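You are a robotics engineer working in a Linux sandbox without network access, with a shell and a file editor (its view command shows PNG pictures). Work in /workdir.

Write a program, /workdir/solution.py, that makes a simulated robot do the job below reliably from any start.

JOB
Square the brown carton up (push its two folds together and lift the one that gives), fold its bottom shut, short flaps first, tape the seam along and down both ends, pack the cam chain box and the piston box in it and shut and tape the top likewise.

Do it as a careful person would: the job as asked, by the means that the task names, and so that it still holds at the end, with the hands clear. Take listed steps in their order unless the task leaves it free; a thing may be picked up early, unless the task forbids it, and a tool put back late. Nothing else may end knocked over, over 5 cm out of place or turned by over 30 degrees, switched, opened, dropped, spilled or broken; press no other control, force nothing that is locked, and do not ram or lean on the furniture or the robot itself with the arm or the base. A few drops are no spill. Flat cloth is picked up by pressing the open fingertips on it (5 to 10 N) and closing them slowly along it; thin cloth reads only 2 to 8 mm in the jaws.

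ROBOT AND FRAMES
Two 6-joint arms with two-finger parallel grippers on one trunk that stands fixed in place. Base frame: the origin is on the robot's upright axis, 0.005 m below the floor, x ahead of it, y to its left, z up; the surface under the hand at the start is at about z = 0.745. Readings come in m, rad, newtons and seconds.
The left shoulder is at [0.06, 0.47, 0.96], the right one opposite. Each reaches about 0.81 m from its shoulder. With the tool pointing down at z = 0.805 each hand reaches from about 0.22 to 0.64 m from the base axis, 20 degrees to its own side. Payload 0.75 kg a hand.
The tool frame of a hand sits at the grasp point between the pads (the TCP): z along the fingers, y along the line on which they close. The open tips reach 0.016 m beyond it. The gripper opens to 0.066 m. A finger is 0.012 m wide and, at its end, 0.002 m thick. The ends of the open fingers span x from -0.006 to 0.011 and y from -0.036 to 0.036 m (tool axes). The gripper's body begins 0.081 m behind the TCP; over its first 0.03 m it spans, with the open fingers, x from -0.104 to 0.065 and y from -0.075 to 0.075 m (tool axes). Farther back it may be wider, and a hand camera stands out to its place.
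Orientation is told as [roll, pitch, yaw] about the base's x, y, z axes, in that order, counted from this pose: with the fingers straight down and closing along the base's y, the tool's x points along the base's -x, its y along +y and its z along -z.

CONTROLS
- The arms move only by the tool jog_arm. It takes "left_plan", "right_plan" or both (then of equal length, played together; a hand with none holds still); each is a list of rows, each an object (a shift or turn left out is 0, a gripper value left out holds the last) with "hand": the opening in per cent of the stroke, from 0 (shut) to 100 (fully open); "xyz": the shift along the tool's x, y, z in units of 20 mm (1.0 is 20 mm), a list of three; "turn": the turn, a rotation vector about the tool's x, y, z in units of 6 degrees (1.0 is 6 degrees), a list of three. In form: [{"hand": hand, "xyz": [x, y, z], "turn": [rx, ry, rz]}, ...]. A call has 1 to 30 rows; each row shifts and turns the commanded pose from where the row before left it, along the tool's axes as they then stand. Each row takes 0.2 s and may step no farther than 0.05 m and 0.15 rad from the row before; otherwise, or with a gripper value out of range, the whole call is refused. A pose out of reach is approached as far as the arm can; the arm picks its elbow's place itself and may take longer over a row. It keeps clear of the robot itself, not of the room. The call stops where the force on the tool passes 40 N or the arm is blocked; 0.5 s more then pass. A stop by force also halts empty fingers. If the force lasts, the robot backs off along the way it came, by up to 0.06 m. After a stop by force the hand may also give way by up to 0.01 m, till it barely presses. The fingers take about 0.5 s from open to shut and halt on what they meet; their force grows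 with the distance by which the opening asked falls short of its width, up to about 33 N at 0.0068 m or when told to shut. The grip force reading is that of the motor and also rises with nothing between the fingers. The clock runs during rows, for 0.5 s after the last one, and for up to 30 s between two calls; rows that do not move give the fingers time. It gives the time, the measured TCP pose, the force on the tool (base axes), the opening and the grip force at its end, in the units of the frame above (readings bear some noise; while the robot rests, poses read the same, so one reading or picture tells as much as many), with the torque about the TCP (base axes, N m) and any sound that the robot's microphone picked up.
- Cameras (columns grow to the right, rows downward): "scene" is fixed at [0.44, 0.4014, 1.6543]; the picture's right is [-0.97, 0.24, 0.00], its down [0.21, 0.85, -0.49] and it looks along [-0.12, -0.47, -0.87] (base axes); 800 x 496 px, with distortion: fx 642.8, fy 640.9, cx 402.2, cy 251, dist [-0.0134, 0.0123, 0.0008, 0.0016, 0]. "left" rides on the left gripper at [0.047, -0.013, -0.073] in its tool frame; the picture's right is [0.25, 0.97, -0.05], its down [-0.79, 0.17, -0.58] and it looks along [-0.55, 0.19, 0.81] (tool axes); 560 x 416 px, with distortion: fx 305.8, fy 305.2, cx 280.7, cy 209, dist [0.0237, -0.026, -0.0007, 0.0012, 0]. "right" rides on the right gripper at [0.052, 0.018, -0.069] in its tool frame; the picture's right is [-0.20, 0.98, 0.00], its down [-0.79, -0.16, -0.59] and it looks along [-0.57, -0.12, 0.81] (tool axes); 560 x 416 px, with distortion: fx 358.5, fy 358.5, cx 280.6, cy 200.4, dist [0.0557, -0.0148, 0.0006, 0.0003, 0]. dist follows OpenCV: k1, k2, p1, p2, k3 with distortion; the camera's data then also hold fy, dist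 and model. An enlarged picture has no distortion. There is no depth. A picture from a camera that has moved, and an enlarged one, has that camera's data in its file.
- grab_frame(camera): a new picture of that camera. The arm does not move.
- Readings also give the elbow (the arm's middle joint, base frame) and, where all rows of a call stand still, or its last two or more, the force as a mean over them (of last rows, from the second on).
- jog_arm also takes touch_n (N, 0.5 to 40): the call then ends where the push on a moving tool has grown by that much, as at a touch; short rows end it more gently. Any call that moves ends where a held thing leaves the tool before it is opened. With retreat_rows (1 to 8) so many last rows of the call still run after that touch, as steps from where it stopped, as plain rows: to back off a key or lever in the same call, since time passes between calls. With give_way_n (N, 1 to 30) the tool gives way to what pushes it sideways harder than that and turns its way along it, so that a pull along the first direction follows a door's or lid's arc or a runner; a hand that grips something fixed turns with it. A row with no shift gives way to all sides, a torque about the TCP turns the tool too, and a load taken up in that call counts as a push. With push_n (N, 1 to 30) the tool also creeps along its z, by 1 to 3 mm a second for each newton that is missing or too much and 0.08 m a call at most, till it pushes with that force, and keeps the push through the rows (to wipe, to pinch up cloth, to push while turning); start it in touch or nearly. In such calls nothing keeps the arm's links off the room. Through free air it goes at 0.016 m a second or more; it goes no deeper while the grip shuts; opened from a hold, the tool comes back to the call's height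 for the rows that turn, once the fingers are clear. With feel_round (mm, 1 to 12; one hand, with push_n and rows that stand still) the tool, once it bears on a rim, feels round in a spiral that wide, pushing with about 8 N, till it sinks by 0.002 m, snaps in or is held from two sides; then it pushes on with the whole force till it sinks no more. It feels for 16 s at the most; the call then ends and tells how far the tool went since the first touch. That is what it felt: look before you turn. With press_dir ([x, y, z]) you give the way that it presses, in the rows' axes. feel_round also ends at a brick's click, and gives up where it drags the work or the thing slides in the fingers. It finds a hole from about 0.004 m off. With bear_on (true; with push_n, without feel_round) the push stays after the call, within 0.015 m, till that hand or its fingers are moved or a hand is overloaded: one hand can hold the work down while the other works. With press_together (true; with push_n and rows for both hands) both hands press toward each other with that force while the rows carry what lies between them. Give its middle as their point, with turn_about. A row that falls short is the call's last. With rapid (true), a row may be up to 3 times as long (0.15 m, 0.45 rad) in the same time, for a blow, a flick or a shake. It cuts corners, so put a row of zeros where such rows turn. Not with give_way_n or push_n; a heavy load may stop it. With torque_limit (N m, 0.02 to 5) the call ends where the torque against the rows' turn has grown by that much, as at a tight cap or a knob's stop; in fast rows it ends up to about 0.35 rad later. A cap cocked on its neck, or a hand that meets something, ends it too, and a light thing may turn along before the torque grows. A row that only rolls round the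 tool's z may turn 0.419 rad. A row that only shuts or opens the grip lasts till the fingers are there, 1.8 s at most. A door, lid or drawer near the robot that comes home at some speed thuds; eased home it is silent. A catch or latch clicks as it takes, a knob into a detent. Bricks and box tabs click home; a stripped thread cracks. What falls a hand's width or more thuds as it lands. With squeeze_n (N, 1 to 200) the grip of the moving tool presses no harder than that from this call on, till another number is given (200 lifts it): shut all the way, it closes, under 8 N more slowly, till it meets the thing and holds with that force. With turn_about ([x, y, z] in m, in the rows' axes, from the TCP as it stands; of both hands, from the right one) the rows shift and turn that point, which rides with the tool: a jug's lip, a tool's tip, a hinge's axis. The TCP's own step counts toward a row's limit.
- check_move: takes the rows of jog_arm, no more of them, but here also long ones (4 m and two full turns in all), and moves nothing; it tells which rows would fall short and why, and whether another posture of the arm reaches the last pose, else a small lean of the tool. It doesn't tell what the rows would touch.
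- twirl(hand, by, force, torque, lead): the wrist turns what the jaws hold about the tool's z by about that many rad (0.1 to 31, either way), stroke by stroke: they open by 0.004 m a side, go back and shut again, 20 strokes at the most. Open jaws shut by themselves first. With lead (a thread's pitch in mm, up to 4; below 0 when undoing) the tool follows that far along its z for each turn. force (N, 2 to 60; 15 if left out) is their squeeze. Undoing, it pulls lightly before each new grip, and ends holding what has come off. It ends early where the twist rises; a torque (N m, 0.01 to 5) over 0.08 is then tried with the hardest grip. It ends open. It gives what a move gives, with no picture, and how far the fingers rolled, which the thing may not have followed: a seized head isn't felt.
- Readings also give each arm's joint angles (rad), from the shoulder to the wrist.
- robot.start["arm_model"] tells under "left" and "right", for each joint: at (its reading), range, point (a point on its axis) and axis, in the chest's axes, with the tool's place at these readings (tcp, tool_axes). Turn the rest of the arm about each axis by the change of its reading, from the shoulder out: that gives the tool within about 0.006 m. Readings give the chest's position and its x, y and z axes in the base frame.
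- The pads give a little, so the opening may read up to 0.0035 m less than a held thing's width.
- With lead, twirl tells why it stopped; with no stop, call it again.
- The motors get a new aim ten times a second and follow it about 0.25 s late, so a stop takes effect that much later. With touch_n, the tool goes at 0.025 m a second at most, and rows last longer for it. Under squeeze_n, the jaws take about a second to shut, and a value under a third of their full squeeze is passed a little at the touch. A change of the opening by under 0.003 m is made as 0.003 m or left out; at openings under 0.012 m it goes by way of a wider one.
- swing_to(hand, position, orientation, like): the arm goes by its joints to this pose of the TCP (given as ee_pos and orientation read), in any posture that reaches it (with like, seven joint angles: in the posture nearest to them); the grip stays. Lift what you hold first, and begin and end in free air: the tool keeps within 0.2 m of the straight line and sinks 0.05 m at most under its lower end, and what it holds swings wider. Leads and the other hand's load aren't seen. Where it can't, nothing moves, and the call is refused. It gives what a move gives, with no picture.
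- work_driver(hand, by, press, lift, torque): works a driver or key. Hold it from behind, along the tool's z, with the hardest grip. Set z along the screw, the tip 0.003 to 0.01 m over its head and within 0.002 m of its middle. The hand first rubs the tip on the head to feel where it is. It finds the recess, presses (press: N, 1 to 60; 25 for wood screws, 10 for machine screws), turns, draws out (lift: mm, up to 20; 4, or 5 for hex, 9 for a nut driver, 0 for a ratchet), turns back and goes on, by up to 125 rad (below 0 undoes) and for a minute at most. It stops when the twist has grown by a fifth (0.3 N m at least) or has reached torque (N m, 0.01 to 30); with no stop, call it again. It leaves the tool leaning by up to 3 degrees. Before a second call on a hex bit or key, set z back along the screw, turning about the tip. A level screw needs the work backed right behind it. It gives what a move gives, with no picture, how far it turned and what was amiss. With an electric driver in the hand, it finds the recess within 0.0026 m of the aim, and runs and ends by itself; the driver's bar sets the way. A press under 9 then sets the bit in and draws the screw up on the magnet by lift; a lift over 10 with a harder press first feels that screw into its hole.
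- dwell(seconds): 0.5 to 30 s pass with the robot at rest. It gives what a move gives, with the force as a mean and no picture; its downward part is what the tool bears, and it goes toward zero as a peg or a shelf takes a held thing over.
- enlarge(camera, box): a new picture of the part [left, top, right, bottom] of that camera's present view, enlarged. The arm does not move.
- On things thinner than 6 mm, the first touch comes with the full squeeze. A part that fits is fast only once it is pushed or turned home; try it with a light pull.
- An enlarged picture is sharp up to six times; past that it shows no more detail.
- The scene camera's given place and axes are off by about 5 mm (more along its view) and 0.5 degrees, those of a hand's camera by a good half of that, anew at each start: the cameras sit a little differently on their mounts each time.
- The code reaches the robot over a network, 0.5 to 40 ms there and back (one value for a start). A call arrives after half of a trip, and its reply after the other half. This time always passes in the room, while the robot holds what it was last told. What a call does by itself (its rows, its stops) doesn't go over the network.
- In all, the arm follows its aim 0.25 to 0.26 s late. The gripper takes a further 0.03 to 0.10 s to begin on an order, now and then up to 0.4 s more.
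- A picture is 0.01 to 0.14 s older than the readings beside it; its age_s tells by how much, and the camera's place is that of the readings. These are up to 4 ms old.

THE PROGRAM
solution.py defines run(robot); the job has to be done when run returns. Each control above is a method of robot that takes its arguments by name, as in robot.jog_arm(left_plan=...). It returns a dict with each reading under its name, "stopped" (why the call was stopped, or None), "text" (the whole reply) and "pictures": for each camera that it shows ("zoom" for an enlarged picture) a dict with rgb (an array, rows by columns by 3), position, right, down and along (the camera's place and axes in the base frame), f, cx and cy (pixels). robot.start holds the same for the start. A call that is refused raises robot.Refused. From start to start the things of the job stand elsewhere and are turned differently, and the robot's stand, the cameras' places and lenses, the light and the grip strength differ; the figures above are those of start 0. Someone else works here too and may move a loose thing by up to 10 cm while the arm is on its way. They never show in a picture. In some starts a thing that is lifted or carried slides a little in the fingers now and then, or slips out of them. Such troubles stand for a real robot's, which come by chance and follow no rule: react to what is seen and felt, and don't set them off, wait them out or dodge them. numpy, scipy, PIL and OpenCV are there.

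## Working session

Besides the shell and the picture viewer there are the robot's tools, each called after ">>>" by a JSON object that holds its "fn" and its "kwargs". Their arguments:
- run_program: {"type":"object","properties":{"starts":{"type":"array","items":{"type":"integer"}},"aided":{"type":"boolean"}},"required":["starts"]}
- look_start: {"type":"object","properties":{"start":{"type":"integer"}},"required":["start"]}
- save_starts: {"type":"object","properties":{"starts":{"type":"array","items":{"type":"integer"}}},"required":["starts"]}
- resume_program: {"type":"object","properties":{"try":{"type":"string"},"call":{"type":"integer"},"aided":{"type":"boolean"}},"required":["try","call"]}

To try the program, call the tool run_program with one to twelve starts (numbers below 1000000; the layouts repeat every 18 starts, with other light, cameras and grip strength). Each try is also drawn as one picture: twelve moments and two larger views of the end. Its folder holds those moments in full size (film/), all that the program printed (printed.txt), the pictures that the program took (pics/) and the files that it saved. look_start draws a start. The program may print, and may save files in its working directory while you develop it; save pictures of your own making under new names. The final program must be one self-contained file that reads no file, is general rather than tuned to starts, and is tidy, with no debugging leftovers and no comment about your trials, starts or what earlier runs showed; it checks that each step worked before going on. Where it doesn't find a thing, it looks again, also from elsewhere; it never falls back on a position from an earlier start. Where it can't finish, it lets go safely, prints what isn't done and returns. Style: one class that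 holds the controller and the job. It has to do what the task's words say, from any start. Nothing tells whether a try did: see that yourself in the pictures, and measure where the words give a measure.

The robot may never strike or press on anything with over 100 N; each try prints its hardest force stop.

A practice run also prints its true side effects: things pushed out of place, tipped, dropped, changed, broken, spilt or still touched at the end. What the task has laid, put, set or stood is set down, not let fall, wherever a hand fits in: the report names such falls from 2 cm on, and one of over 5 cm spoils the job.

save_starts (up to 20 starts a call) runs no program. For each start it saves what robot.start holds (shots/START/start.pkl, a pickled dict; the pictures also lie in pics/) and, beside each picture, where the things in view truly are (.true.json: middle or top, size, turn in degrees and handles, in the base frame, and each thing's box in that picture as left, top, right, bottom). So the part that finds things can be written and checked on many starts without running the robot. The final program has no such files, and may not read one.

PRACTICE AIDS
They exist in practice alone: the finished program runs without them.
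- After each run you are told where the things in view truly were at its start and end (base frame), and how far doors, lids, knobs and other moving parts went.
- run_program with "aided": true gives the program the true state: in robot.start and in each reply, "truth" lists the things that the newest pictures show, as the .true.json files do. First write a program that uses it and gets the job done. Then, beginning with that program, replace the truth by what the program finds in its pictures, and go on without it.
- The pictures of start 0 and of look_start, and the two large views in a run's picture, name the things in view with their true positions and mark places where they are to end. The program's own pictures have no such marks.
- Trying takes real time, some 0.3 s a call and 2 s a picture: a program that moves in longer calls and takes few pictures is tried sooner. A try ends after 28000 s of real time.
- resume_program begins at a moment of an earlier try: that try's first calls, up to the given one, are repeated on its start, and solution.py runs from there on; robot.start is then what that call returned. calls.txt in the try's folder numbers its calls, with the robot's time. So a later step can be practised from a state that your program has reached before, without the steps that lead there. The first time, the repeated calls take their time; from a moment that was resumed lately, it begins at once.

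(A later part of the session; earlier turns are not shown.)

```bash
cd /workdir && cat parts/10_motion.py parts/15_cameras.py
```

```text
class CartonPacker:
    """The controller of both arms, their cameras, and the job."""

    def __init__(self, robot):
        self.robot = robot
        self.reply = robot.start
        self.sounds = ""
        self.offset = {hand: np.zeros(6) for hand in HANDS}  # true joint angles less their readings
        self.base = dict(DRAWN_BASE)  # the true poses of the shoulders
        self.goal = {hand: self.joints(hand) for hand in HANDS}  # where the joints are meant to be
        self.trend = {hand: np.zeros(6) for hand in HANDS}  # which way each joint last went
        self.command = {hand: self.read_pose(hand) for hand in HANDS}
        self.load = {hand: (0, np.zeros(3)) for hand in HANDS}  # mass held and its place in the tool's axes
        self.held = {hand: np.zeros((0, 4)) for hand in HANDS}  # balls that cover what is held
        self.carried = {}  # for a hand that holds a thing: its name, where it was and the way that it was taken
        self.blocks = {"deck": DECK}  # what the arms keep clear of
        self.random = np.random.default_rng(0)
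        self.table = self.taken = None  # its height, and points on it where nothing can be set down
        self.packed, self.taped = set(), set()
        self.bench_x = None  # how far ahead of the robot the carton is worked on
        self.middle = self.u = self.v = self.posture = None  # the carton
        self.corner = 2  # the angle between its walls, in degrees
        self.folds = np.zeros((2, 4))  # how far its flaps are folded: first the end that faces up or the robot
        self.gun_home = self.gun_in_hand = None
        self.mount = {}  # each camera's pose on what carries it
        for camera, picture in robot.start["pictures"].items():
            position, rotation = self.read_pose(camera) if camera in HANDS else ORIGIN
            self.mount[camera] = (picture["position"] - position) @ rotation, rotation.T @ frame(vec(*picture["along"]), picture["right"])

    # ------------------------------------------------------------------------------ readings
    def take_reply(self, reply):
        self.reply = reply
        self.sounds += " ".join(line for line in reply["text"].splitlines() if "heard" in line)

    def read_pose(self, hand):
        rotation = Rotation.from_euler("xyz", self.reply[hand + "_orientation"]).as_matrix() @ TOOL_DOWN
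        return np.array(self.reply[hand + "_ee_pos"]), rotation

    def joints(self, hand):
        """The true joint angles; their rounded readings are refined by the finer reading of the pose."""
        q = np.delete(self.reply[hand + "_joint angles"], 2) * JOINT_SIGN[hand]
        read, model, slope = self.read_pose(hand), forward(DRAWN_BASE[hand], q), jacobian(DRAWN_BASE[hand], q)
        error = np.r_[read[0] - model[0], rotvec(read[1] @ model[1].T)]
        return q + np.linalg.solve(slope.T @ slope + 1e-3 * np.eye(6), slope.T @ error) + self.offset[hand]

    def pose(self, hand):
        return forward(self.base[hand], self.joints(hand))

    def aim(self, hand):
        return forward(self.base[hand], self.goal[hand])

    def tip(self, hand):
        position, rotation = self.pose(hand)
        return position + rotation @ FINGERTIP

    def lag(self, hand):
        """How far the hand is held off its aim."""
        return self.pose(hand)[0] - self.aim(hand)[0]

    def force(self, hand):
        return norm(self.reply[hand + "_wrist_force"])

    def opening(self, hand):
        return self.reply[hand + "_opening"]

    # ------------------------------------------------------------------------------ motion
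    def order(self, hand, q):
        """The joint angles to ask for so that the arm comes to rest at q in spite of friction and weight."""
        self.trend[hand] = np.clip(self.trend[hand] + (q - self.goal[hand]) / 0.001, -1, 1)
        self.goal[hand] = q
        mass, place = self.load[hand]
        weight = -9.81 * mass * Z
        own = weight_torque(self.base[hand], q)
        carried = jacobian(self.base[hand], q).T @ np.r_[weight, np.cross(forward(self.base[hand], q)[1] @ place, weight)]
        friction = JOINT_FRICTION + LOAD_FRICTION * abs(own + carried) / JOINT_STIFFNESS
        return q - self.offset[hand] + friction * self.trend[hand] - JOINT_SAG * own - carried / JOINT_STIFFNESS

    def swing(self, hand, q):
        """Goes to q by the joints. This also fixes the commanded pose that later rows count from."""
        before = self.goal[hand]
        asked = self.order(hand, q)
        position, rotation = forward(DRAWN_BASE[hand], asked)
        try:
            reply = self.robot.swing_to(
                hand=hand, position=position.tolist(), like=np.insert(asked * JOINT_SIGN[hand], 2, 0).tolist(),
                orientation=Rotation.from_matrix(rotation @ TOOL_DOWN).as_euler("xyz").tolist())
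        except self.robot.Refused:
            self.goal[hand] = before
            return False
        self.command[hand] = position, rotation
        self.take_reply(reply)
        return not reply["stopped"]

    def anchor(self, hands=HANDS):
        """Makes the place where the hands are their aim."""
        for hand in hands:
            self.goal[hand], self.trend[hand] = self.joints(hand), np.zeros(6)
            self.command[hand] = self.read_pose(hand)
            self.swing(hand, self.goal[hand])

    def play(self, paths, grip=None):
        """Runs the hands together along equally long lists of joint angles."""
        rows = {hand: [] for hand in paths}
        for stage in zip(*paths.values()):
            targets = {hand: forward(DRAWN_BASE[hand], self.order(hand, q)) for hand, q in zip(paths, stage)}
            count = max(steps_between(self.command[hand], targets[hand], 0.048, 0.145) for hand in paths)
            for hand in paths:
                for position, rotation in between(self.command[hand], targets[hand], count):
                    last, axes = self.command[hand]
                    rows[hand].append({"xyz": (axes.T @ (position - last) / 0.02).tolist(),
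                                       "turn": (rotvec(axes.T @ rotation) / (6 * DEG)).tolist()})
                    self.command[hand] = position, rotation
        if grip is not None:
            for plan in rows.values():
                plan[0]["hand"] = grip
        for first in range(0, max(map(len, rows.values())), 30):
            self.take_reply(self.robot.jog_arm(**{hand + "_plan": rows[hand][first:first + 30] for hand in paths}))
            reason = self.reply["stopped"]
            if reason:
                self.anchor()
                raise RuntimeError(f"a move was stopped ({reason})")

    def postures(self, hand, pose):
        """The sets of joint angles within the joints' ranges that give this pose."""
        low, high = JOINT_LOW + self.offset[hand] + 0.02, JOINT_HIGH + self.offset[hand] - 0.02
        return [q for q in inverse(self.base[hand], pose) if (q > low).all() and (q < high).all()]

    def follow(self, hand, q, poses):
        """The joint angles that lead from q through closely spaced poses, or None if there are none."""
        path = []
        for pose in poses:
            near = [option for option in self.postures(hand, pose) if abs(option - q).max() < 0.8]
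            if not near:
                return None
            q = near[0]
            path.append(q)
        return path

    def entries(self, hand, way):
        """The postures at the first of these poses from which the hand can go on through all of them."""
        poses = [pose for a, b in zip(way, way[1:]) for pose in between(a, b, steps_between(a, b, 0.02, 0.1))]
        return [q for q in self.postures(hand, way[0]) if self.follow(hand, q, poses) is not None]

    def move(self, ways, step=0.02, turn=0.1, grip=None):
        """Moves one hand or both along straight lines through equally long lists of poses."""
        poses = {hand: [self.aim(hand)] for hand in ways}
        for stage in zip(*ways.values()):
            count = max(steps_between(poses[hand][-1], pose, step, turn) for hand, pose in zip(ways, stage))
            for hand, pose in zip(ways, stage):
                poses[hand] += between(poses[hand][-1], pose, count)
        paths = {hand: self.follow(hand, self.goal[hand], poses[hand][1:]) for hand in ways}
        if any(path is None for path in paths.values()):
            raise RuntimeError("a move leads out of reach")
        self.play(paths, grip)

    def move_to(self, hand, *poses, **how):
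        self.move({hand: poses}, **how)

    def move_by(self, hand, shift, **how):
        self.move_to(hand, shifted(self.aim(hand), shift), **how)

    def press_down(self, hands, lag, most=0.025):
        """Lowers the hands till each is held so far above its aim by what it rests on."""
        for _ in range(int(most / 0.002)):
            free = [hand for hand in hands if self.lag(hand)[2] < lag]
            if not free:
                return
            self.move({hand: [shifted(self.aim(hand), -0.002 * Z)] for hand in free})
        raise RuntimeError("there is nothing under the fingers")

    def grip(self, hand, percent, squeeze=200):
        self.take_reply(self.robot.jog_arm(**{hand + "_plan": [{"hand": percent}] + [{}] * 5}, squeeze_n=squeeze))

    def dwell(self, seconds):
        self.take_reply(self.robot.dwell(seconds=seconds))

    # ------------------------------------------------------------------------------ paths through free air
    def arm_balls(self, hand, q):
        """Balls that cover what is held, the gripper and, in the last seven, the forearm."""
        (position, rotation), points, _ = chain(self.base[hand], q)
        tool = np.vstack([self.held[hand], gripper_balls(self.opening(hand))])
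        forearm = points[2] + np.outer(np.linspace(0, 0.85, 7), points[3] - points[2])
        return np.vstack([np.c_[position + tool[:, :3] @ rotation.T, tool[:, 3]], np.c_[forearm, np.full(7, 0.04)]])

    def clearances(self, hand, q, other_arm):
        """The arm's distance from each block, from the other arm and from its own column and forearm."""
        balls = self.arm_balls(hand, q)
        tool = balls[:-7]
        gaps = [block_distance(balls, block).min() for block in self.blocks.values()]
        for mine, theirs in ((balls, other_arm), (tool[:-2], balls[-7:-1])):
            gaps.append((norm(mine[:, None, :3] - theirs[:, :3]) - mine[:, None, 3] - theirs[:, 3]).min())
        gaps.append((norm(level(tool[:, :3] - SHOULDER[hand])) - tool[:, 3]).min() - 0.07)
        return np.array(gaps)

    def plan(self, hand, end, margin=0.025):
        """Joint angles between which straight moves lead to the end without touching anything, or None."""
        start, other_arm = self.goal[hand], self.arm_balls(OTHER[hand], self.goal[OTHER[hand]])
        ends = [(q, self.clearances(hand, q, other_arm)) for q in (start, end)]

        def free(q):  # near an end that is itself close to something, less than the margin will do
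            needed = np.min([gaps - 0.004 + 0.03 * abs(q - near).max() for near, gaps in ends], axis=0)
            return (self.clearances(hand, q, other_arm) >= np.minimum(needed, margin)).all()

        def linked(a, b):
            shares = self.random.permutation(np.linspace(0, 1, int(abs(b - a).max() / 0.05) + 2))
            return all(free(a + (b - a) * share) for share in shares)

        def raised(q, spread):
            q = q - vec(0, 0.3, 0.1, 0, 0, 0) * self.random.uniform(0, 2) + self.random.normal(0, spread, 6)
            return np.clip(q, JOINT_LOW + vec(0.2, 0.2, 0.5, 0.2, 0.2, 0.2), JOINT_HIGH - 0.2)

        if linked(start, end):
            return [end]
        for spread in np.linspace(0.05, 0.8, 400):
            a, b = raised(start, spread), raised(end, spread)
            if free(a) and free(b) and linked(start, a) and linked(b, end) and linked(a, b):
                return [a, end] if linked(a, end) else [b, end] if linked(start, b) else [a, b, end]
        return None

    def travel(self, hand, way, grip=None, wrist=0):
        """Goes through free air to the first pose of a way; wrist, if given, is the sign of the wrist's bend."""
        options = [q for q in self.entries(hand, way) if q[4] * wrist >= 0]
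        options.sort(key=lambda q: abs(q - self.goal[hand]).sum() + 0.3 * abs(q[3:]).sum())
        corners = next(filter(None, (self.plan(hand, q) for q in options)), None)
        if corners is None:
            raise RuntimeError(f"the {hand} hand has no way to {way[0][0].round(2)}")
        path = [self.goal[hand]]
        for corner in corners:
            for q in np.linspace(path[-1], corner, int(abs(corner - path[-1]).max()) + 2)[1:]:
                if q[4] * path[-1][4] < 0 or min(abs(q[4]), abs(path[-1][4])) < 0.2:  # rows can't cross a straight wrist
                    self.play({hand: path[1:]})
                    self.swing(hand, q)
                    path = [self.goal[hand]]
                change = abs(q - path[-1])
                path += list(np.linspace(path[-1], q, int(np.ceil(max(change[:3].sum() / 0.09, change[3:].sum() / 0.13))) + 1)[1:])
        self.play({hand: path[1:]})
        if abs(self.joints(hand) - self.goal[hand]).max() > 0.04 and not self.swing(hand, self.goal[hand]):
            self.anchor([hand])
            raise RuntimeError(f"the {hand} hand did not get where it should")
        if grip is not None:
            self.grip(hand, grip)

    # ------------------------------------------------------------------------------ cameras
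    def snap(self, camera):
        """A new picture, free of distortion, with the joints' readings at that moment."""
        picture = self.robot.grab_frame(camera=camera)["pictures"][camera]
        lens = np.array([[picture["f"], 0, picture["cx"]], [0, picture.get("fy", picture["f"]), picture["cy"]], [0, 0, 1]])
        view = SimpleNamespace(camera=camera, focal=lens.diagonal()[:2], centre=lens[:2, 2], edges=None, near=0.33,
                               readings={hand: self.joints(hand) - self.offset[hand] for hand in HANDS})
        view.rgb, view.filled = (cv2.undistort(layer, lens, vec(*picture.get("dist", np.zeros(5))))
                                 for layer in (picture["rgb"], np.full(picture["rgb"].shape[:2], 255, np.uint8)))
        self.locate(view)
        self.mask_arms(view)
        return view

    def locate(self, view, play=0):
        """Works out where the view's camera truly was."""
        camera = view.camera
        carrier = forward(self.base[camera], view.readings[camera] + self.offset[camera] + play) if camera in HANDS else ORIGIN
        view.eye, view.axes = composed(carrier, self.mount[camera])

    def mask_arms(self, view):
        """Marks the pixels that no part of the arms hides."""
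        view.clear = view.filled // 255
        for hand in HANDS:
            q = view.readings[hand] + self.offset[hand]
            (position, rotation), (_, shoulder, elbow, *_), _ = chain(self.base[hand], q)
            balls = np.vstack([self.arm_balls(hand, q)[-7 if hand == view.camera else 0:],
                               np.c_[np.linspace(shoulder - 0.08 * Z, elbow, 8), np.full(8, 0.045)]])
            for pixel, depth, radius in zip(*project(view, balls[:, :3]), balls[:, 3] + 0.008):
                if depth > radius + 0.03:
                    cv2.circle(view.clear, pixel.astype(int).tolist(), int(view.focal[0] * radius / depth), 0, -1)
            for side in (-1, 1):
                pixels, depth = project(view, position + (FINGER_CORNERS + self.opening(hand) / 2 * Y) * vec(1, side, 1) @ rotation.T)
                if depth.min() > 0:
                    cv2.fillConvexPoly(view.clear, cv2.convexHull(pixels.astype("i4")), 0)
        view.clear = cv2.erode(view.clear, np.ones((7, 7)), borderValue=0)

    def look(self, hand, eye, target, rolls=range(0, 360, 30), wrist=0):
        """Takes the hand's camera to a place and faces the target. Gives a list of that view, empty if there is no way."""
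        along, (place, axes) = unit(target - eye), self.mount[hand]
        other_arm, options = self.arm_balls(OTHER[hand], self.goal[OTHER[hand]]), []
        for roll in rolls:
            rotation = frame(along, np.cross(along, Z)) @ rot(Z * roll * DEG) @ rot(-X * 5 * DEG) @ axes.T  # above the fingers
            options += [q for q in self.postures(hand, (eye - rotation @ place, rotation))
                        if q[4] * wrist >= 0 and abs(q[4]) > 0.25 and q[2] > 0.75 and self.clearances(hand, q, other_arm).min() > 0.02]
        if not options:
            return []
        easiest = min(options, key=lambda q: abs(q - self.goal[hand]).sum())
        self.travel(hand, [forward(self.base[hand], easiest)], wrist=easiest[4])
        self.dwell(0.5)
        return [self.snap(hand)]

    def overview(self, hand):
        """Views from above of the hand's half of the table."""
        stations = {"left": ((0.48, 0.42), (0.22, 0.2), (0, -0.1)), "right": ((-0.55, -0.55), (-0.3, -0.2))}[hand]
        return [view for y, target in stations for view in self.look(hand, vec(0.32, y, 1.2), vec(0.42, target, 0.75))]

    def rest(self, hand):
        """Takes the hand up and out to its own side."""
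        self.travel(hand, [(vec(0.3, 0.6 * SIDE[hand], 1.1), frame(toward(-Z, X, 20), -X))], wrist=1)

    def calibrate(self, views):
        """Finds the joints' offsets and the cameras' mounts with which all views agree on where things are.

        This is a bundle adjustment. Gives the points that it used.
        """
        points, sightings = match_features(views)
        if len(points) < 60:
            raise RuntimeError("the cameras see too little to calibrate the arms")
        seen_in, point = sightings[:, :2].T.astype(int)
        flat = np.array([(pixel - views[i].centre) / views[i].focal for i, pixel in zip(seen_in, sightings[:, 2:])])
        spreads = {camera: np.repeat(spread, 3) for camera, spread in MOUNT_SPREAD.items()} | dict.fromkeys(range(len(views)), PLAY_SPREAD)
        for hand in HANDS:
            spreads[hand, "offset"], spreads[hand, "base"] = OFFSET_SPREAD, BASE_SPREAD
        slot, prior = {key: k for k, key in enumerate(spreads)}, np.concatenate(list(spreads.values())) ** -2.0
        change, offset, base, mount = np.zeros((len(slot), 6)), self.offset, self.base, self.mount
        for tolerance in np.maximum(0.05 * 0.75 ** np.arange(24), 0.002):
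            effect = np.zeros((len(views), 6, len(slot), 6))  # of the unknowns on the place and turn of each view
            for i, view in enumerate(views):
                self.locate(view, change[slot[i]])
                effect[i, :, slot[view.camera]] = np.kron(np.eye(2), view.axes)
                if view.camera in HANDS:
                    _, pivots, axes = chain(self.base[view.camera], view.readings[view.camera] + self.offset[view.camera])
                    effect[i, :, slot[i]] = effect[i, :, slot[view.camera, "offset"]] = np.c_[np.cross(axes, view.eye - pivots), axes].T
                    effect[i, :, slot[view.camera, "base"]] = np.eye(6) + np.kron([[0, 1], [0, 0]], skew(pivots[0] - view.eye))
            axes = np.array([view.axes for view in views])[seen_in]
            sight = points[point] - np.array([view.eye for view in views])[seen_in]
            local = np.einsum("nji,nj->ni", axes, sight)
            depth = np.maximum(local[:, 2:], 0.05)
            error = local[:, :2] / depth - flat
            weight = (tolerance ** 2 + (error ** 2).sum(1, keepdims=True)) ** -0.5
            by_point = (axes[:, :, :2] - axes[:, :, 2:] * (local[:, :2] / depth)[:, None]).swapaxes(1, 2) * (weight / depth)[:, None]
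            by_rest = np.concatenate([-by_point, by_point @ skew(sight)], 2) @ effect.reshape(len(views), 6, -1)[seen_in]
            rest = np.concatenate([by_rest, (error * weight)[..., None]], 2)
            sums = np.zeros((len(points), 3, 3 + rest.shape[2]))
            np.add.at(sums, point, by_point.swapaxes(1, 2) @ np.concatenate([by_point, rest], 2))
            follows = np.linalg.solve(sums[..., :3] + 10 * np.eye(3), sums[..., 3:])  # the points are eliminated first
            rest = (rest - by_point @ follows[point]).reshape(-1, rest.shape[2])
            normal = rest.T @ rest
            step = -np.linalg.solve(normal[:-1, :-1] + np.diag(prior), normal[:-1, -1] + prior * change.ravel())
            points, change = points - follows @ np.r_[step, 1], change + step.reshape(-1, 6)
            self.offset = {hand: offset[hand] + change[slot[hand, "offset"]] for hand in HANDS}
            self.base = {hand: nudged(base[hand], change[slot[hand, "base"]]) for hand in HANDS}
            self.mount = {camera: nudged(mount[camera], change[slot[camera]]) for camera in mount}
        if np.median(norm(error)) > 0.003:
            raise RuntimeError("the cameras' views do not agree")
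        return points[np.bincount(point, norm(error) < 0.003) >= 3]
```

```bash
cd /workdir && cat parts/20_vision.py
```

```text
    # ------------------------------------------------------------------------------ finding things
    def match(self, name, views, model, seeds, spread, reach, step=0.008, count=2):
        """Gives the values near the seeds with which the shape model(values) fits the views best, and how well."""
        others = [block for other, block in self.blocks.items() if other in ("deck", "carton", "leaflet", *BOXES) and other != name]

        def among_others(values):
            strokes, blocks = model(values)
            return strokes, blocks + others

        found = [refine(views, among_others, values, spread) for values in sweep(views, among_others, seeds, reach, step, count)]
        fits = [agreement(views, among_others(values)) for values in found]
        return (found[np.argmax(fits)], max(fits)) if found else (None, 0)

    def carton_pose(self, middle, yaw, corner):
        if self.posture == "lying":
            return vec(*middle[:2], self.table + CARD + SHORT_WALL / 2 * np.sin(corner * DEG)), rot(Z * yaw) @ rot(X * 90 * DEG)
        return vec(*middle[:2], self.table + MIDDLE_HEIGHT[self.posture]), rot(Z * yaw)

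    def carton_model(self, values):
        """The carton's shape from x, y, its heading, the angle between its walls and those of its upper flaps."""
        return placed(carton_shape(values[3], (values[4:], self.folds[1])), self.carton_pose(values, *values[2:4]))

    def carton_values(self):
        return vec(*self.middle[:2], heading(self.u), self.corner, *self.folds[0])

    def place_carton(self, middle, u, posture=None):
        """Notes where the carton is and how much room it takes."""
        self.u, self.v, self.posture = u, np.cross(Z, u), posture or self.posture
        self.middle, axes = self.carton_pose(middle, heading(u), self.corner)[0], rot(Z * heading(u))
        points = self.carton_model(self.carton_values())[0].reshape(-1, 3) @ axes
        self.blocks["carton"] = axes @ (points.max(0) + points.min(0)) / 2, axes, np.ptp(points, axis=0) / 2

    def spot_carton(self, views, wide=False):
        """Looks for the carton near where it should be, or all over the table. Gives its values and how well they fit."""
        flat = self.corner < 5
        seeds = [self.carton_values() + vec(0, 0, turn * DEG, shear, 0, 0, 0, 0) for turn in (range(-49, 50, 7) if wide else (-7, 0, 7))
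                 for shear in ((0,) if flat or self.folds[:, 0].max() > 45 else (-12, 0, 12))]
        spread = vec(0.006, 0.006, 0.04, *(np.zeros(5) if flat else (3, 4, 6, 4, 6)))
        return self.match("carton", views, self.carton_model, seeds, spread, *((0.225, 0.015, 4) if wide else (0.04,)))

    def note_carton(self, views, wide=False, others=()):
        """Notes where the views show the carton, in the state that it should have or in one of the others.

        A state is a posture, the angle between the walls and the folds. Gives how well the best one fits.
        """
        before, results = (self.posture, self.corner, self.folds), []
        for self.posture, self.corner, self.folds in (before, *others):
            results.append((*self.spot_carton(views, wide), self.posture, self.folds[1]))
        values, fit, posture, far_folds = max(results, key=lambda result: result[1])
        self.posture, self.corner, self.folds = before
        if fit > FOUND:
            self.corner, self.folds = values[3], np.array([values[4:], far_folds])
            self.place_carton(values, rot(Z * values[2]) @ X, posture)
        return fit

    def note_gun(self, views, wide=False):
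        def pose(values):  # of the gun, from the place of its roll and its heading
            rotation = rot(Z * values[2])
            return vec(*values[:2], self.table + GUN_HALF[2]) - rotation @ ROLL, rotation

        if wide:
            seeds = [vec(x, y, yaw * DEG) for x, y, _ in colour_spots(views, "red", self.table + 0.05)[:4] for yaw in range(0, 360, 10)]
        else:
            roll, rotation = composed(self.blocks["gun"], (ROLL, np.eye(3)))
            seeds = [vec(*roll[:2], heading(rotation[:, 0]) + turn * DEG) for turn in (-8, 0, 8)]
        values, fit = self.match("gun", views, lambda values: placed(gun_shape(), pose(values)), seeds, (0.005, 0.005, 0.05), 0.024)
        if fit > FOUND:
            self.blocks["gun"] = *pose(values), GUN_HALF
        return fit

    def note_box(self, name, views, wide=False):
        size, colour = BOXES[name]

        def block(values):  # from x, y, the heading and which of its sizes is the height
            upright = round(values[3])
            half = vec(*np.delete(size, upright), size[upright]) / 2
            return vec(*values[:2], self.table + half[2]), rot(Z * values[2]), half

        if wide:
            spots = colour_spots(views, colour, self.table + size[2])
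            spots = spots[block_distance(np.c_[spots, np.zeros(len(spots))], self.blocks["gun"]) > 0.005]
            seeds = [vec(x, y, yaw * DEG, upright) for x, y, _ in spots[:6] for yaw in range(0, 180, 15) for upright in range(3)]
        else:
            middle, rotation, half = self.blocks[name]
            seeds = [vec(*middle[:2], heading(rotation[:, 0]) + turn * DEG, (half > half[2]).sum()) for turn in (-12, 0, 12)]
        values, fit = self.match(name, views, lambda values: placed(box_shape(block(values)[2]), block(values)), seeds,
                                 (0.003, 0.003, 0.08, 0), 0.018, 0.006, 8 if wide else 2)
        if fit > FOUND:
            self.blocks[name] = block(values)
        return fit

    def note_leaflet(self, views, points):
        """Finds the face of the leaflet that stands behind the carton, starting from the points seen on it."""
        high = points[(points[:, 2] > self.table + 0.1) & (abs(points[:, 1]) < 0.6)]

        def pose(values):
            rotation = rot(Z * values[2]) @ rot(Y * LEAFLET_LEAN * DEG)
            return vec(*values[:2], self.table + LEAFLET_HALF[2] * rotation[2, 2]), rotation

        seeds = [vec(*np.median(high, 0)[:2], yaw * DEG) for yaw in range(-48, 49, 6)]
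        values, fit = self.match("leaflet", views, lambda values: placed(box_shape(LEAFLET_HALF), pose(values)), seeds,
                                 (0.008, 0.008, 0.04), 0.09, 0.015)
        if fit > FOUND:
            self.blocks["leaflet"] = *composed(pose(values), (0.019 * X, np.eye(3))), LEAFLET_HALF + 0.019 * X
        return fit

    def level_table(self, views):
        """Measures the table's height and slope from the flat carton, and tilts the base frame till it is level."""
        pose, shape = self.carton_pose(self.middle, heading(self.u), self.corner), carton_shape(self.corner, self.folds)
        change = np.zeros(6)
        for spread in (0.01, 0.003):
            change = refine(views, lambda change: placed(shape, nudged(pose, change)), change, np.repeat((spread, 2 * spread), 3))
        middle, rotation = nudged(pose, change)
        tilt = rot(np.cross(rotation[:, 1], Z))
        levelling = middle - tilt @ middle, tilt
        self.base = {hand: composed(levelling, self.base[hand]) for hand in HANDS}
        self.mount["scene"] = composed(levelling, self.mount["scene"])
        for view in views:
            view.eye, view.axes = composed(levelling, (view.eye, view.axes))
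        self.table += middle[2] - pose[0][2]
        self.place_carton(middle, unit(level(rotation[:, 0])))

    def note(self, name, views, wide=False, others=()):
        """Notes where the views show a thing, and tells whether they do."""
        if name == "carton":
            return self.note_carton(views, wide, others) > FOUND
        return (self.note_gun(views, wide) if name == "gun" else self.note_box(name, views, wide)) > FOUND

    def views_of(self, name):
        """Views of the place where a thing should be."""
        middle, _, half = self.blocks[name]
        if name == "carton":
            eyes = {hand: middle + vec(-0.07, 0.21 * SIDE[hand], 0.36) for hand in HANDS}
        else:
            hand = "right" if name == "gun" else "left"
            eyes = {hand: middle + 0.08 * unit(level(SHOULDER[hand] - middle)) + (0.22 + 0.7 * half[0]) * Z}
        return [view for hand, eye in eyes.items() for view in self.look(hand, eye, middle)] + [self.snap("scene")]

    def find(self, name, others=(), hands=HANDS):
        """Looks for a thing where it should be; failing that, round that place and then all over the table."""
        for again in (False, True, True):
            views = self.views_of(name)
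            if len(views) > 1 and self.note(name, views, others=others):
                return views
            for hand in hands * again:
                self.rest(hand)
            for hand in hands * again:
                views += self.overview(hand)
                self.rest(hand)
            self.note(name, views, True, others)
        raise RuntimeError(f"the {name} is not to be seen")

    def confirm(self, name, hands):
        """Makes sure, with the hands about to touch it, that a thing is still where it was."""
        views = [self.snap(camera) for camera in (*hands, "scene")]

    def map_table(self, views):
        """Notes the points to the left of the carton at which the views show anything but bare table."""
        grid = np.stack(np.meshgrid(np.arange(0.15, 0.75, 0.01), np.arange(0, 0.75, 0.01), [self.table], indexing="ij"), -1)[:, :, 0]
        loose = [(middle, axes, half + 0.015) for middle, axes, half in (self.blocks[name] for name in ("carton", *BOXES))]
        bare = seen = 0
        for view in views:
            pixels = project(view, grid)[0]
            covered, clear = hidden(view.eye, grid.reshape(-1, 3), loose).reshape(grid.shape[:2]), lookup(view.clear, pixels) > 0
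            colour = np.log(lookup(cv2.blur(view.rgb, (5, 5)), pixels) + 12.0) @ np.array([[1, 0, 0], [-1, 1, 0.2], [0, -1, 0]])
            sample = colour[clear & ~covered & (norm(level(grid) - vec(0.45, 0.15, 0)) < 0.15)]
            if len(sample) > 100:
                bare, seen = bare + (clear & (covered | (norm(colour - np.median(sample, 0)) < 0.17))), seen + clear
        self.taken = grid[cv2.medianBlur(np.uint8(bare <= 0.4 * seen), 3) > 0]

    def survey(self):
        """Looks over the table in many postures, keeping well above all on it. Calibrates and finds the things."""
        self.blocks = {"deck": DECK, "table": (vec(0.6, 0, 0.75), np.eye(3), vec(0.5, 1.2, 0.1)),
                       "background": (vec(0.82, -0.2, 0.85), np.eye(3), vec(0.29, 0.45, 0.18))}
        self.anchor()
        self.rest("right")
        above, aslant = [], []
        for hand in HANDS:
            above += self.overview(hand)
            for *eye, roll, wrist in SURVEY[hand]:
                aslant += self.look(hand, vec(*eye), vec(0.66, -0.15, 0.84), (roll - 15, roll, roll + 15), wrist)
            self.rest(hand)
        above.append(self.snap("scene"))
        self.take_stock(above, aslant)
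        self.anchor()

    def take_stock(self, above, aslant):
        points = self.calibrate(above + aslant)
        self.table = 0.74
        self.place_carton(vec(0.42, -0.22, 0), -Y, "lying")
        rough = self.spot_carton(above, wide=True)[0]
        self.place_carton(rough, rot(Z * rough[2]) @ X)
        self.level_table(above + aslant)
        for name in ("carton", "gun", *BOXES):
            if not self.note(name, above, wide=name != "carton"):
                raise RuntimeError(f"the {name} is not to be seen")
        if self.note_leaflet(aslant, points) > 0.7 * FOUND:
            del self.blocks["background"]
        self.map_table(above)
        self.blocks["table"] = vec(0.6, 0, self.table - 0.05), np.eye(3), vec(0.5, 1.2, 0.05)
        self.blocks["left clutter"] = vec(0.7, 0.8, self.table), np.eye(3), vec(0.4, 0.4, 0.1)
        self.blocks["right clutter"] = vec(0.7, -1.05, self.table), np.eye(3), vec(0.4, 0.4, 0.08)
        self.gun_home = self.blocks["gun"]
        for self.bench_x in np.linspace(*BENCH_X[::-1], 12):  # as far from the deck as the leaflet allows
            share = np.interp(self.bench_x, BENCH_X, (0, 1))
            outermost = np.array([vec(0.222, -0.313, 0.109, 0) + share * vec(0.073, -0.057, 0.095, 0), (0.152, 0.125, 0, 0), (0.152, -0.125, 0, 0)])
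            if block_distance(outermost + vec(self.bench_x, 0, self.table, 0.025), self.blocks.get("leaflet") or self.blocks["background"]).min() > 0:
                break
```

```bash
cd /workdir && sed -n 1,250p parts/30_job.py
```

```text
    # ------------------------------------------------------------------------------ the boxes
    def box_grasp(self, block, leans):
        """The left hand's way down to a box, leaning along it by the first of these angles that reaches, or None."""
        middle, rotation, half = block
        tcp = level(middle) + (self.table + half[2] + 0.009) * Z
        outward = rotation[:, 0] * np.sign(rotation[:, 0] @ (tcp - SHOULDER["left"]))
        for lean, along in itertools.product(leans, (outward, -outward)):
            grasp = tcp, frame(toward(-Z, along, lean), -along)
            way = [shifted(grasp, -0.09 * grasp[1][:, 2]), grasp]
            if self.entries("left", way):
                return way
        return None

    def pick_box(self, name, leans):
        self.find(name)
        way = self.box_grasp(self.blocks[name], leans)
        if way is None:
            raise RuntimeError(f"the {name} is out of reach")
        self.travel("left", way, grip=100)
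        self.confirm(name, ["left"])
        self.move_to("left", way[1])
        self.grip("left", 0, squeeze=10)
        half = self.blocks[name][2]
        if abs(self.opening("left") - 2 * half[1]) > 0.008:
            self.grip("left", 100)
            raise RuntimeError(f"the fingers missed the {name}")
        self.carried["left"] = name, self.blocks.pop(name), way
        self.held["left"] = np.array([[x, 0, 0.009, norm(half[1:])] for x in (-0.03, 0, 0.03)])
        self.move_to("left", way[0])
        return half

    def release(self, hand, block=None):
        """Opens the fingers; what they held is now at this block, or else about where it was taken."""
        name, origin, _ = self.carried.pop(hand)
        self.blocks[name], self.held[hand], self.load[hand] = block or origin, np.zeros((0, 4)), (0, np.zeros(3))
        self.grip(hand, 100)

    def is_aside(self, block):
        """Whether a box is out of the room that the carton and the hands need."""
        middle, rotation, half = block
        ends = np.array([[*middle + side * (half[0] - half[1]) * rotation[:, 0], 1.2 * half[1]] for side in (-1, 1)])
        rooms = [(self.open_place(), np.eye(3), vec(0.5, 0.23, 1)), (vec(self.bench_x - 0.015, 0, 0), np.eye(3), vec(0.08, 0.39, 1))]
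        return all(block_distance(ends, room).min() > 0 for room in rooms) and self.box_grasp(block, (18,)) is not None

    def parking(self, name):
        """The block where a box has the most room when it is set aside."""
        half, options = self.blocks[name][2], []
        for x, y in itertools.product(np.arange(0.25, 0.62, 0.015), np.arange(0.2, 0.62, 0.015)):
            middle = vec(x, y, self.table + half[2])
            for turn in (-40, 0, 40):
                block = middle, rot(Z * (heading(middle - SHOULDER["left"]) + turn * DEG)), half + vec(0, 0.015, 0)
                near = [placed(box_shape(self.blocks[other][2]), self.blocks[other])[0][:, 0] for other in ("carton", *BOXES) if other != name]
                points = np.vstack([self.taken, *near])
                room = block_distance(np.c_[points, np.zeros(len(points))], block).min()
                options.append((min(room, 0.035) - 0.02 * norm(middle - self.blocks[name][0]), block))
        for _, (middle, rotation, _) in sorted(options, key=lambda option: -option[0]):
            if self.is_aside((middle, rotation, half + 0.008)):
                return middle, rotation, half
        raise RuntimeError(f"there is no room for the {name}")

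    def park_box(self, name):
        middle, rotation, _ = self.parking(name)
        half = self.pick_box(name, (18, 30, 42))
        lean = np.arccos(-self.aim("left")[1][2, 2]) / DEG
        down = level(middle) + (self.table + half[2] + 0.009) * Z, frame(toward(-Z, rotation[:, 0], lean), -rotation[:, 0])
        self.travel("left", [shifted(down, 0.1 * Z), down])
        self.move_to("left", down, step=0.012)
        self.release("left", (down[0] - 0.009 * Z, rotation, half))
        self.move_by("left", 0.1 * Z)

    def pack(self, name, lean):
        """Lays a box along one side of the carton's floor, clear of where the short flaps swing.

        The gripper's body is nearly as wide as the carton, so it stays in the middle and the hand leans.
        """
        self.rest("right")
        half = self.pick_box(name, (18,))
        rotation = rot(lean * DEG * self.u) @ frame(toward(-Z, self.u, 18), -self.u)
        height = 0.008 + (half[2] + 0.009) * np.cos(lean * DEG) + half[1] * abs(np.sin(lean * DEG))
        down = level(self.middle) + 0.0955 * (rotation[:, 2] @ self.v) * self.v + (self.table + height) * Z, rotation
        way = [(down[0] + 0.21 * Z - 0.02 * self.u, rot(-22 * DEG * self.v) @ rotation), shifted(down, 0.06 * Z - 0.005 * self.u), down]
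        self.travel("left", way)
        self.confirm("carton", HANDS)
        self.move_to("left", *way[1:], step=0.01)
        self.release("left")
        self.move_to("left", *way[1::-1], step=0.012)
        views = self.find("carton")
        views += self.look("left", self.middle - 0.1 * self.u + 0.36 * Z, self.middle)
        spots = colour_spots(views[-1:], BOXES[name][1], self.table + 2 * half[2])
        if not any((abs((spot - self.middle) @ np.c_[self.u, self.v]) < (HALF_LENGTH, HALF_WIDTH)).all() for spot in spots):
            raise RuntimeError(f"the {name} is not in the carton")
        self.packed.add(name)
        del self.blocks[name]

    # ------------------------------------------------------------------------------ squaring up
    def open_place(self):
        """Where the flat carton is opened: both hands reach its folds there, and the gun is not in their way."""
        middle, rotation, half = self.gun_home
        return vec(self.bench_x, np.clip(middle[1] + abs(rotation[1]) @ half + 0.36, -0.075, -0.01), 0)

    def floor(self):
        """The middle of the wall that the lying carton rests on."""
        return level(self.middle) - SHORT_WALL / 2 * np.cos(self.corner * DEG) * self.u + self.table * Z

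    def drag_flat(self):
        """Slides the flat carton under both hands' fingertips to where both can reach its folds."""
        target = self.open_place() + self.middle[2] * Z
        turn = wrap(-90 * DEG - heading(self.u))
        presses = {"left": -0.18 * self.u - 0.04 * self.v, "right": 0.085 * self.u + 0.006 * Z}
        ways = {}
        for hand, press in presses.items():
            points = [self.middle + (target - self.middle) * t + rot(Z * turn * t * t) @ press for t in np.linspace(0, 1, 7)]
            points = [points[0] + 0.07 * Z, *points, points[-1] + 0.07 * Z]
            outward = unit(level(points[0] - SHOULDER[hand]))
            for lean in (15, 30, 45, 55):
                ways[hand] = [tip_at(point, frame(toward(-Z, outward, lean), -outward)) for point in points]
                if self.entries(hand, ways[hand]):
                    break
            self.travel(hand, ways[hand], grip=0)
        self.confirm("carton", HANDS)
        self.move({hand: way[1:2] for hand, way in ways.items()}, step=0.008)
        self.press_down(HANDS, 0.004)
        deeper = {hand: self.aim(hand)[0] - ways[hand][1][0] for hand in HANDS}
        self.move({hand: [shifted(pose, deeper[hand]) for pose in ways[hand][2:]] for hand in HANDS}, step=0.008)
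        self.place_carton(target, -Y)
        self.find("carton")

    def open_folds(self):
        """Pushes the two folds together and lifts the right one along its arc till the walls stand upright."""
        floor, u, v, start = self.floor(), self.u, self.v, self.corner
        rotation = {hand: frame(toward(-Z, SIDE[hand] * u, 45), -v) for hand in HANDS}
        raised = dict.fromkeys(HANDS, 0)  # by how much a hand must aim higher to meet its fold

        def at_fold(hand, push, angle=start, height=0):
            diagonal = LONG_WALL * u + SHORT_WALL * toward(u, Z, angle)
            point = push * u + 0.004 * Z if hand == "left" else diagonal - push * unit(diagonal) + 0.005 * Z
            return tip_at(floor - LONG_WALL / 2 * u + point + (height + raised[hand]) * Z, rotation[hand])

        for hand in HANDS:
            self.travel(hand, [at_fold(hand, -0.022, height=0.07), at_fold(hand, -0.022, 2), at_fold(hand, 0.01, 90)], grip=0)
        self.confirm("carton", HANDS)
        self.move({hand: [at_fold(hand, -0.022)] for hand in HANDS}, step=0.008)
        if start < 5:  # the folds are only a few millimetres high, so each hand feels for the table first
            self.press_down(HANDS, 0.003)
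            wanted = {hand: self.tip(hand)[2] + {"left": 0.003, "right": 0.009}[hand] for hand in HANDS}
            raised = {hand: self.tip(hand)[2] - self.table - 0.0015 for hand in HANDS}
            for push in (-0.022, -0.016, -0.01, -0.005):
                self.move({hand: [at_fold(hand, push)] for hand in HANDS}, step=0.003)
                raised = {hand: raised[hand] + 0.6 * (wanted[hand] - self.tip(hand)[2]) for hand in HANDS}
        self.move({"left": [at_fold("left", 0.005)], "right": [at_fold("right", 0)]}, step=0.004)
        push = 0.006
        for angle in start + vec(0, 0, 1, 2, 3, 5, 8, 12, 18, 28):  # pushes hard, but short of the arms' force stop
            self.move_to("right", at_fold("right", push, angle), step=0.004)
            spare = 28 - max(map(self.force, HANDS))
            push = min(push + np.clip(spare / 2000, -0.004, 0.005), np.interp(angle, (10, 30), (0.028, 0.015)))
        self.move_to("right", *[at_fold("right", 0.01, angle) for angle in np.linspace(start + 28, 90, 5)[1:]], step=0.008)
        self.corner = 90
        self.place_carton(floor, u)

    def set_creases(self):
        """Leans the walls well past upright, so that they do not spring back flat."""
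        floor, u, v = self.floor(), self.u, self.v

        def on_top(angle, press):
            return tip_at(floor - 0.06 * u + SHORT_WALL * toward(u, Z, angle) + (0.007 - press) * Z, frame(toward(-Z, u, 37), -v))

        self.move_by("left", 0.05 * Z - 0.04 * u)
        self.travel("left", [on_top(94, -0.04), on_top(94, 0), on_top(130, 0)])
        self.move_to("left", on_top(94, 0.005), step=0.008)
        self.move_by("right", -0.06 * self.aim("right")[1][:, 2], step=0.01)
        self.move_to("left", *[on_top(angle, 0.004) for angle in (105, 115, 123, 130)], step=0.008)
        self.dwell(3)
        self.move_to("left", *[on_top(angle, 0.003) for angle in (123, 115, 105, 92)], step=0.008)
        self.move_by("left", 0.05 * Z, step=0.008)
        self.corner = 97

    def square_up(self):
        self.open_folds()
        self.set_creases()
        self.find("carton")

    # ------------------------------------------------------------------------------ turning the carton
    def work_place(self):
        """Where the carton is shut, and its heading: askew, so that each hand has a side and an end to itself."""
        return vec(self.bench_x, np.interp(self.bench_x, BENCH_X, (-0.088, -0.072)), 0), np.interp(self.bench_x, BENCH_X, (-50.5, -47)) * DEG

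    def turn_place(self):
        return vec(self.bench_x + 0.015, 0, 0), -90 * DEG

    def is_at(self, place, yaw, slack):
        return norm(level(self.middle - place)) < slack and abs(wrap(heading(self.u) - yaw)) * HALF_LENGTH < slack

    def clamp_and_move(self, clamp, stations, force):
        """Takes the carton's ends between the open hands, which squares it, goes through the stations and lets go.

        clamp(hand, station) gives the pose in which the hand touches its end and the way that it presses.
        """
        ways = {}
        for hand in ("right", "left"):
            touches = [clamp(hand, station) for station in stations]
            (first, inward), (last, back) = touches[0], touches[-1]
            ways[hand] = [shifted(first, 0.03 * Z - 0.035 * inward), shifted(first, -0.02 * inward), first,
                          *[pressing(self.base[hand], pose, force * direction) for pose, direction in touches],
                          last, shifted(last, -0.012 * back), shifted(last, 0.045 * Z - 0.035 * back)]
            self.travel(hand, ways[hand], grip=100)
        self.confirm("carton", HANDS)
        self.move({hand: way[1:4] for hand, way in ways.items()}, step=0.005)
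        self.move({hand: way[4:-3] for hand, way in ways.items()}, step=0.008, turn=0.08)
        self.move({hand: way[-3:] for hand, way in ways.items()}, step=0.006)

    def shift_carton(self, place, yaw):
        """Slides the carton to this place and heading, with two opposite corners caught between the open fingers."""

        def clamp(hand, station):
            share, lift = station
            axes = rot(Z * (heading(self.u) + share * wrap(yaw - heading(self.u))))
            inward, aside = SIDE[hand] * axes[:, 0], SIDE[hand] * axes[:, 1]
            corner = self.middle + share * level(place - self.middle) - HALF_LENGTH * inward + HALF_WIDTH * aside
            rotation = frame(toward(toward(inward, aside, -25), -Z, 36), -Z)
            return tip_at(corner + 0.011 * inward - 0.028 * aside + (0.03 + lift) * Z, rotation), toward(inward, aside, -25)

        self.clamp_and_move(clamp, [(0, 0), *[(share, 0.006) for share in np.linspace(0, 1, 7)], (1, 0)], force=4)
        self.place_carton(place, rot(Z * yaw) @ X)
        self.find("carton")

    def quarter_turn(self, posture):
        """Rolls the carton about its length between the open hands: what faced the robot comes to face up."""
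        rolls = (0, 90) if posture == "lying" else (-90, 0)  # the hands are level when the carton stands
        held = {"bottom up": vec(0, 0, 0.008), "lying": vec(0, -0.008, -0.01), "top up": vec(0, -0.028, 0.008)}[posture]
        place, yaw = self.turn_place()
        end = place + (self.table + MIDDLE_HEIGHT[posture]) * Z

        def clamp(hand, station):
            share, lifted = station
            axes = rot(Z * (heading(self.u) + share * wrap(yaw - heading(self.u))))
            point = self.middle + share * (end - self.middle) + axes @ rot(-X * share * 90 * DEG) @ held
            point = level(point) + (self.table + 0.2) * Z if lifted else point
            inward, roll = SIDE[hand] * axes[:, 0], np.interp(share, (0, 1), rolls)
            return tip_at(point - inward * HALF_LENGTH, rot(-axes[:, 0] * roll * DEG) @ frame(toward(inward, -Z, 6), -Z)), inward

        self.clamp_and_move(clamp, [(0, False), *[(share, True) for share in np.linspace(0, 1, 10)], (1, False)], force=8)
        before = self.posture, self.corner, self.folds
        self.corner, self.folds = 90, self.folds[::-1] if posture == "lying" else self.folds
        self.place_carton(end, rot(Z * yaw) @ X, posture)
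        self.find("carton", others=[before])

    # ------------------------------------------------------------------------------ flaps
    def on_flap(self, inward, hinge, angle, radius, rotation):
        """The pose with the fingertips on the outside of a flap that is folded by this angle."""
        return tip_at(self.middle + hinge + radius * toward(Z, inward, angle) + 0.003 * toward(-inward, Z, angle), rotation)
```

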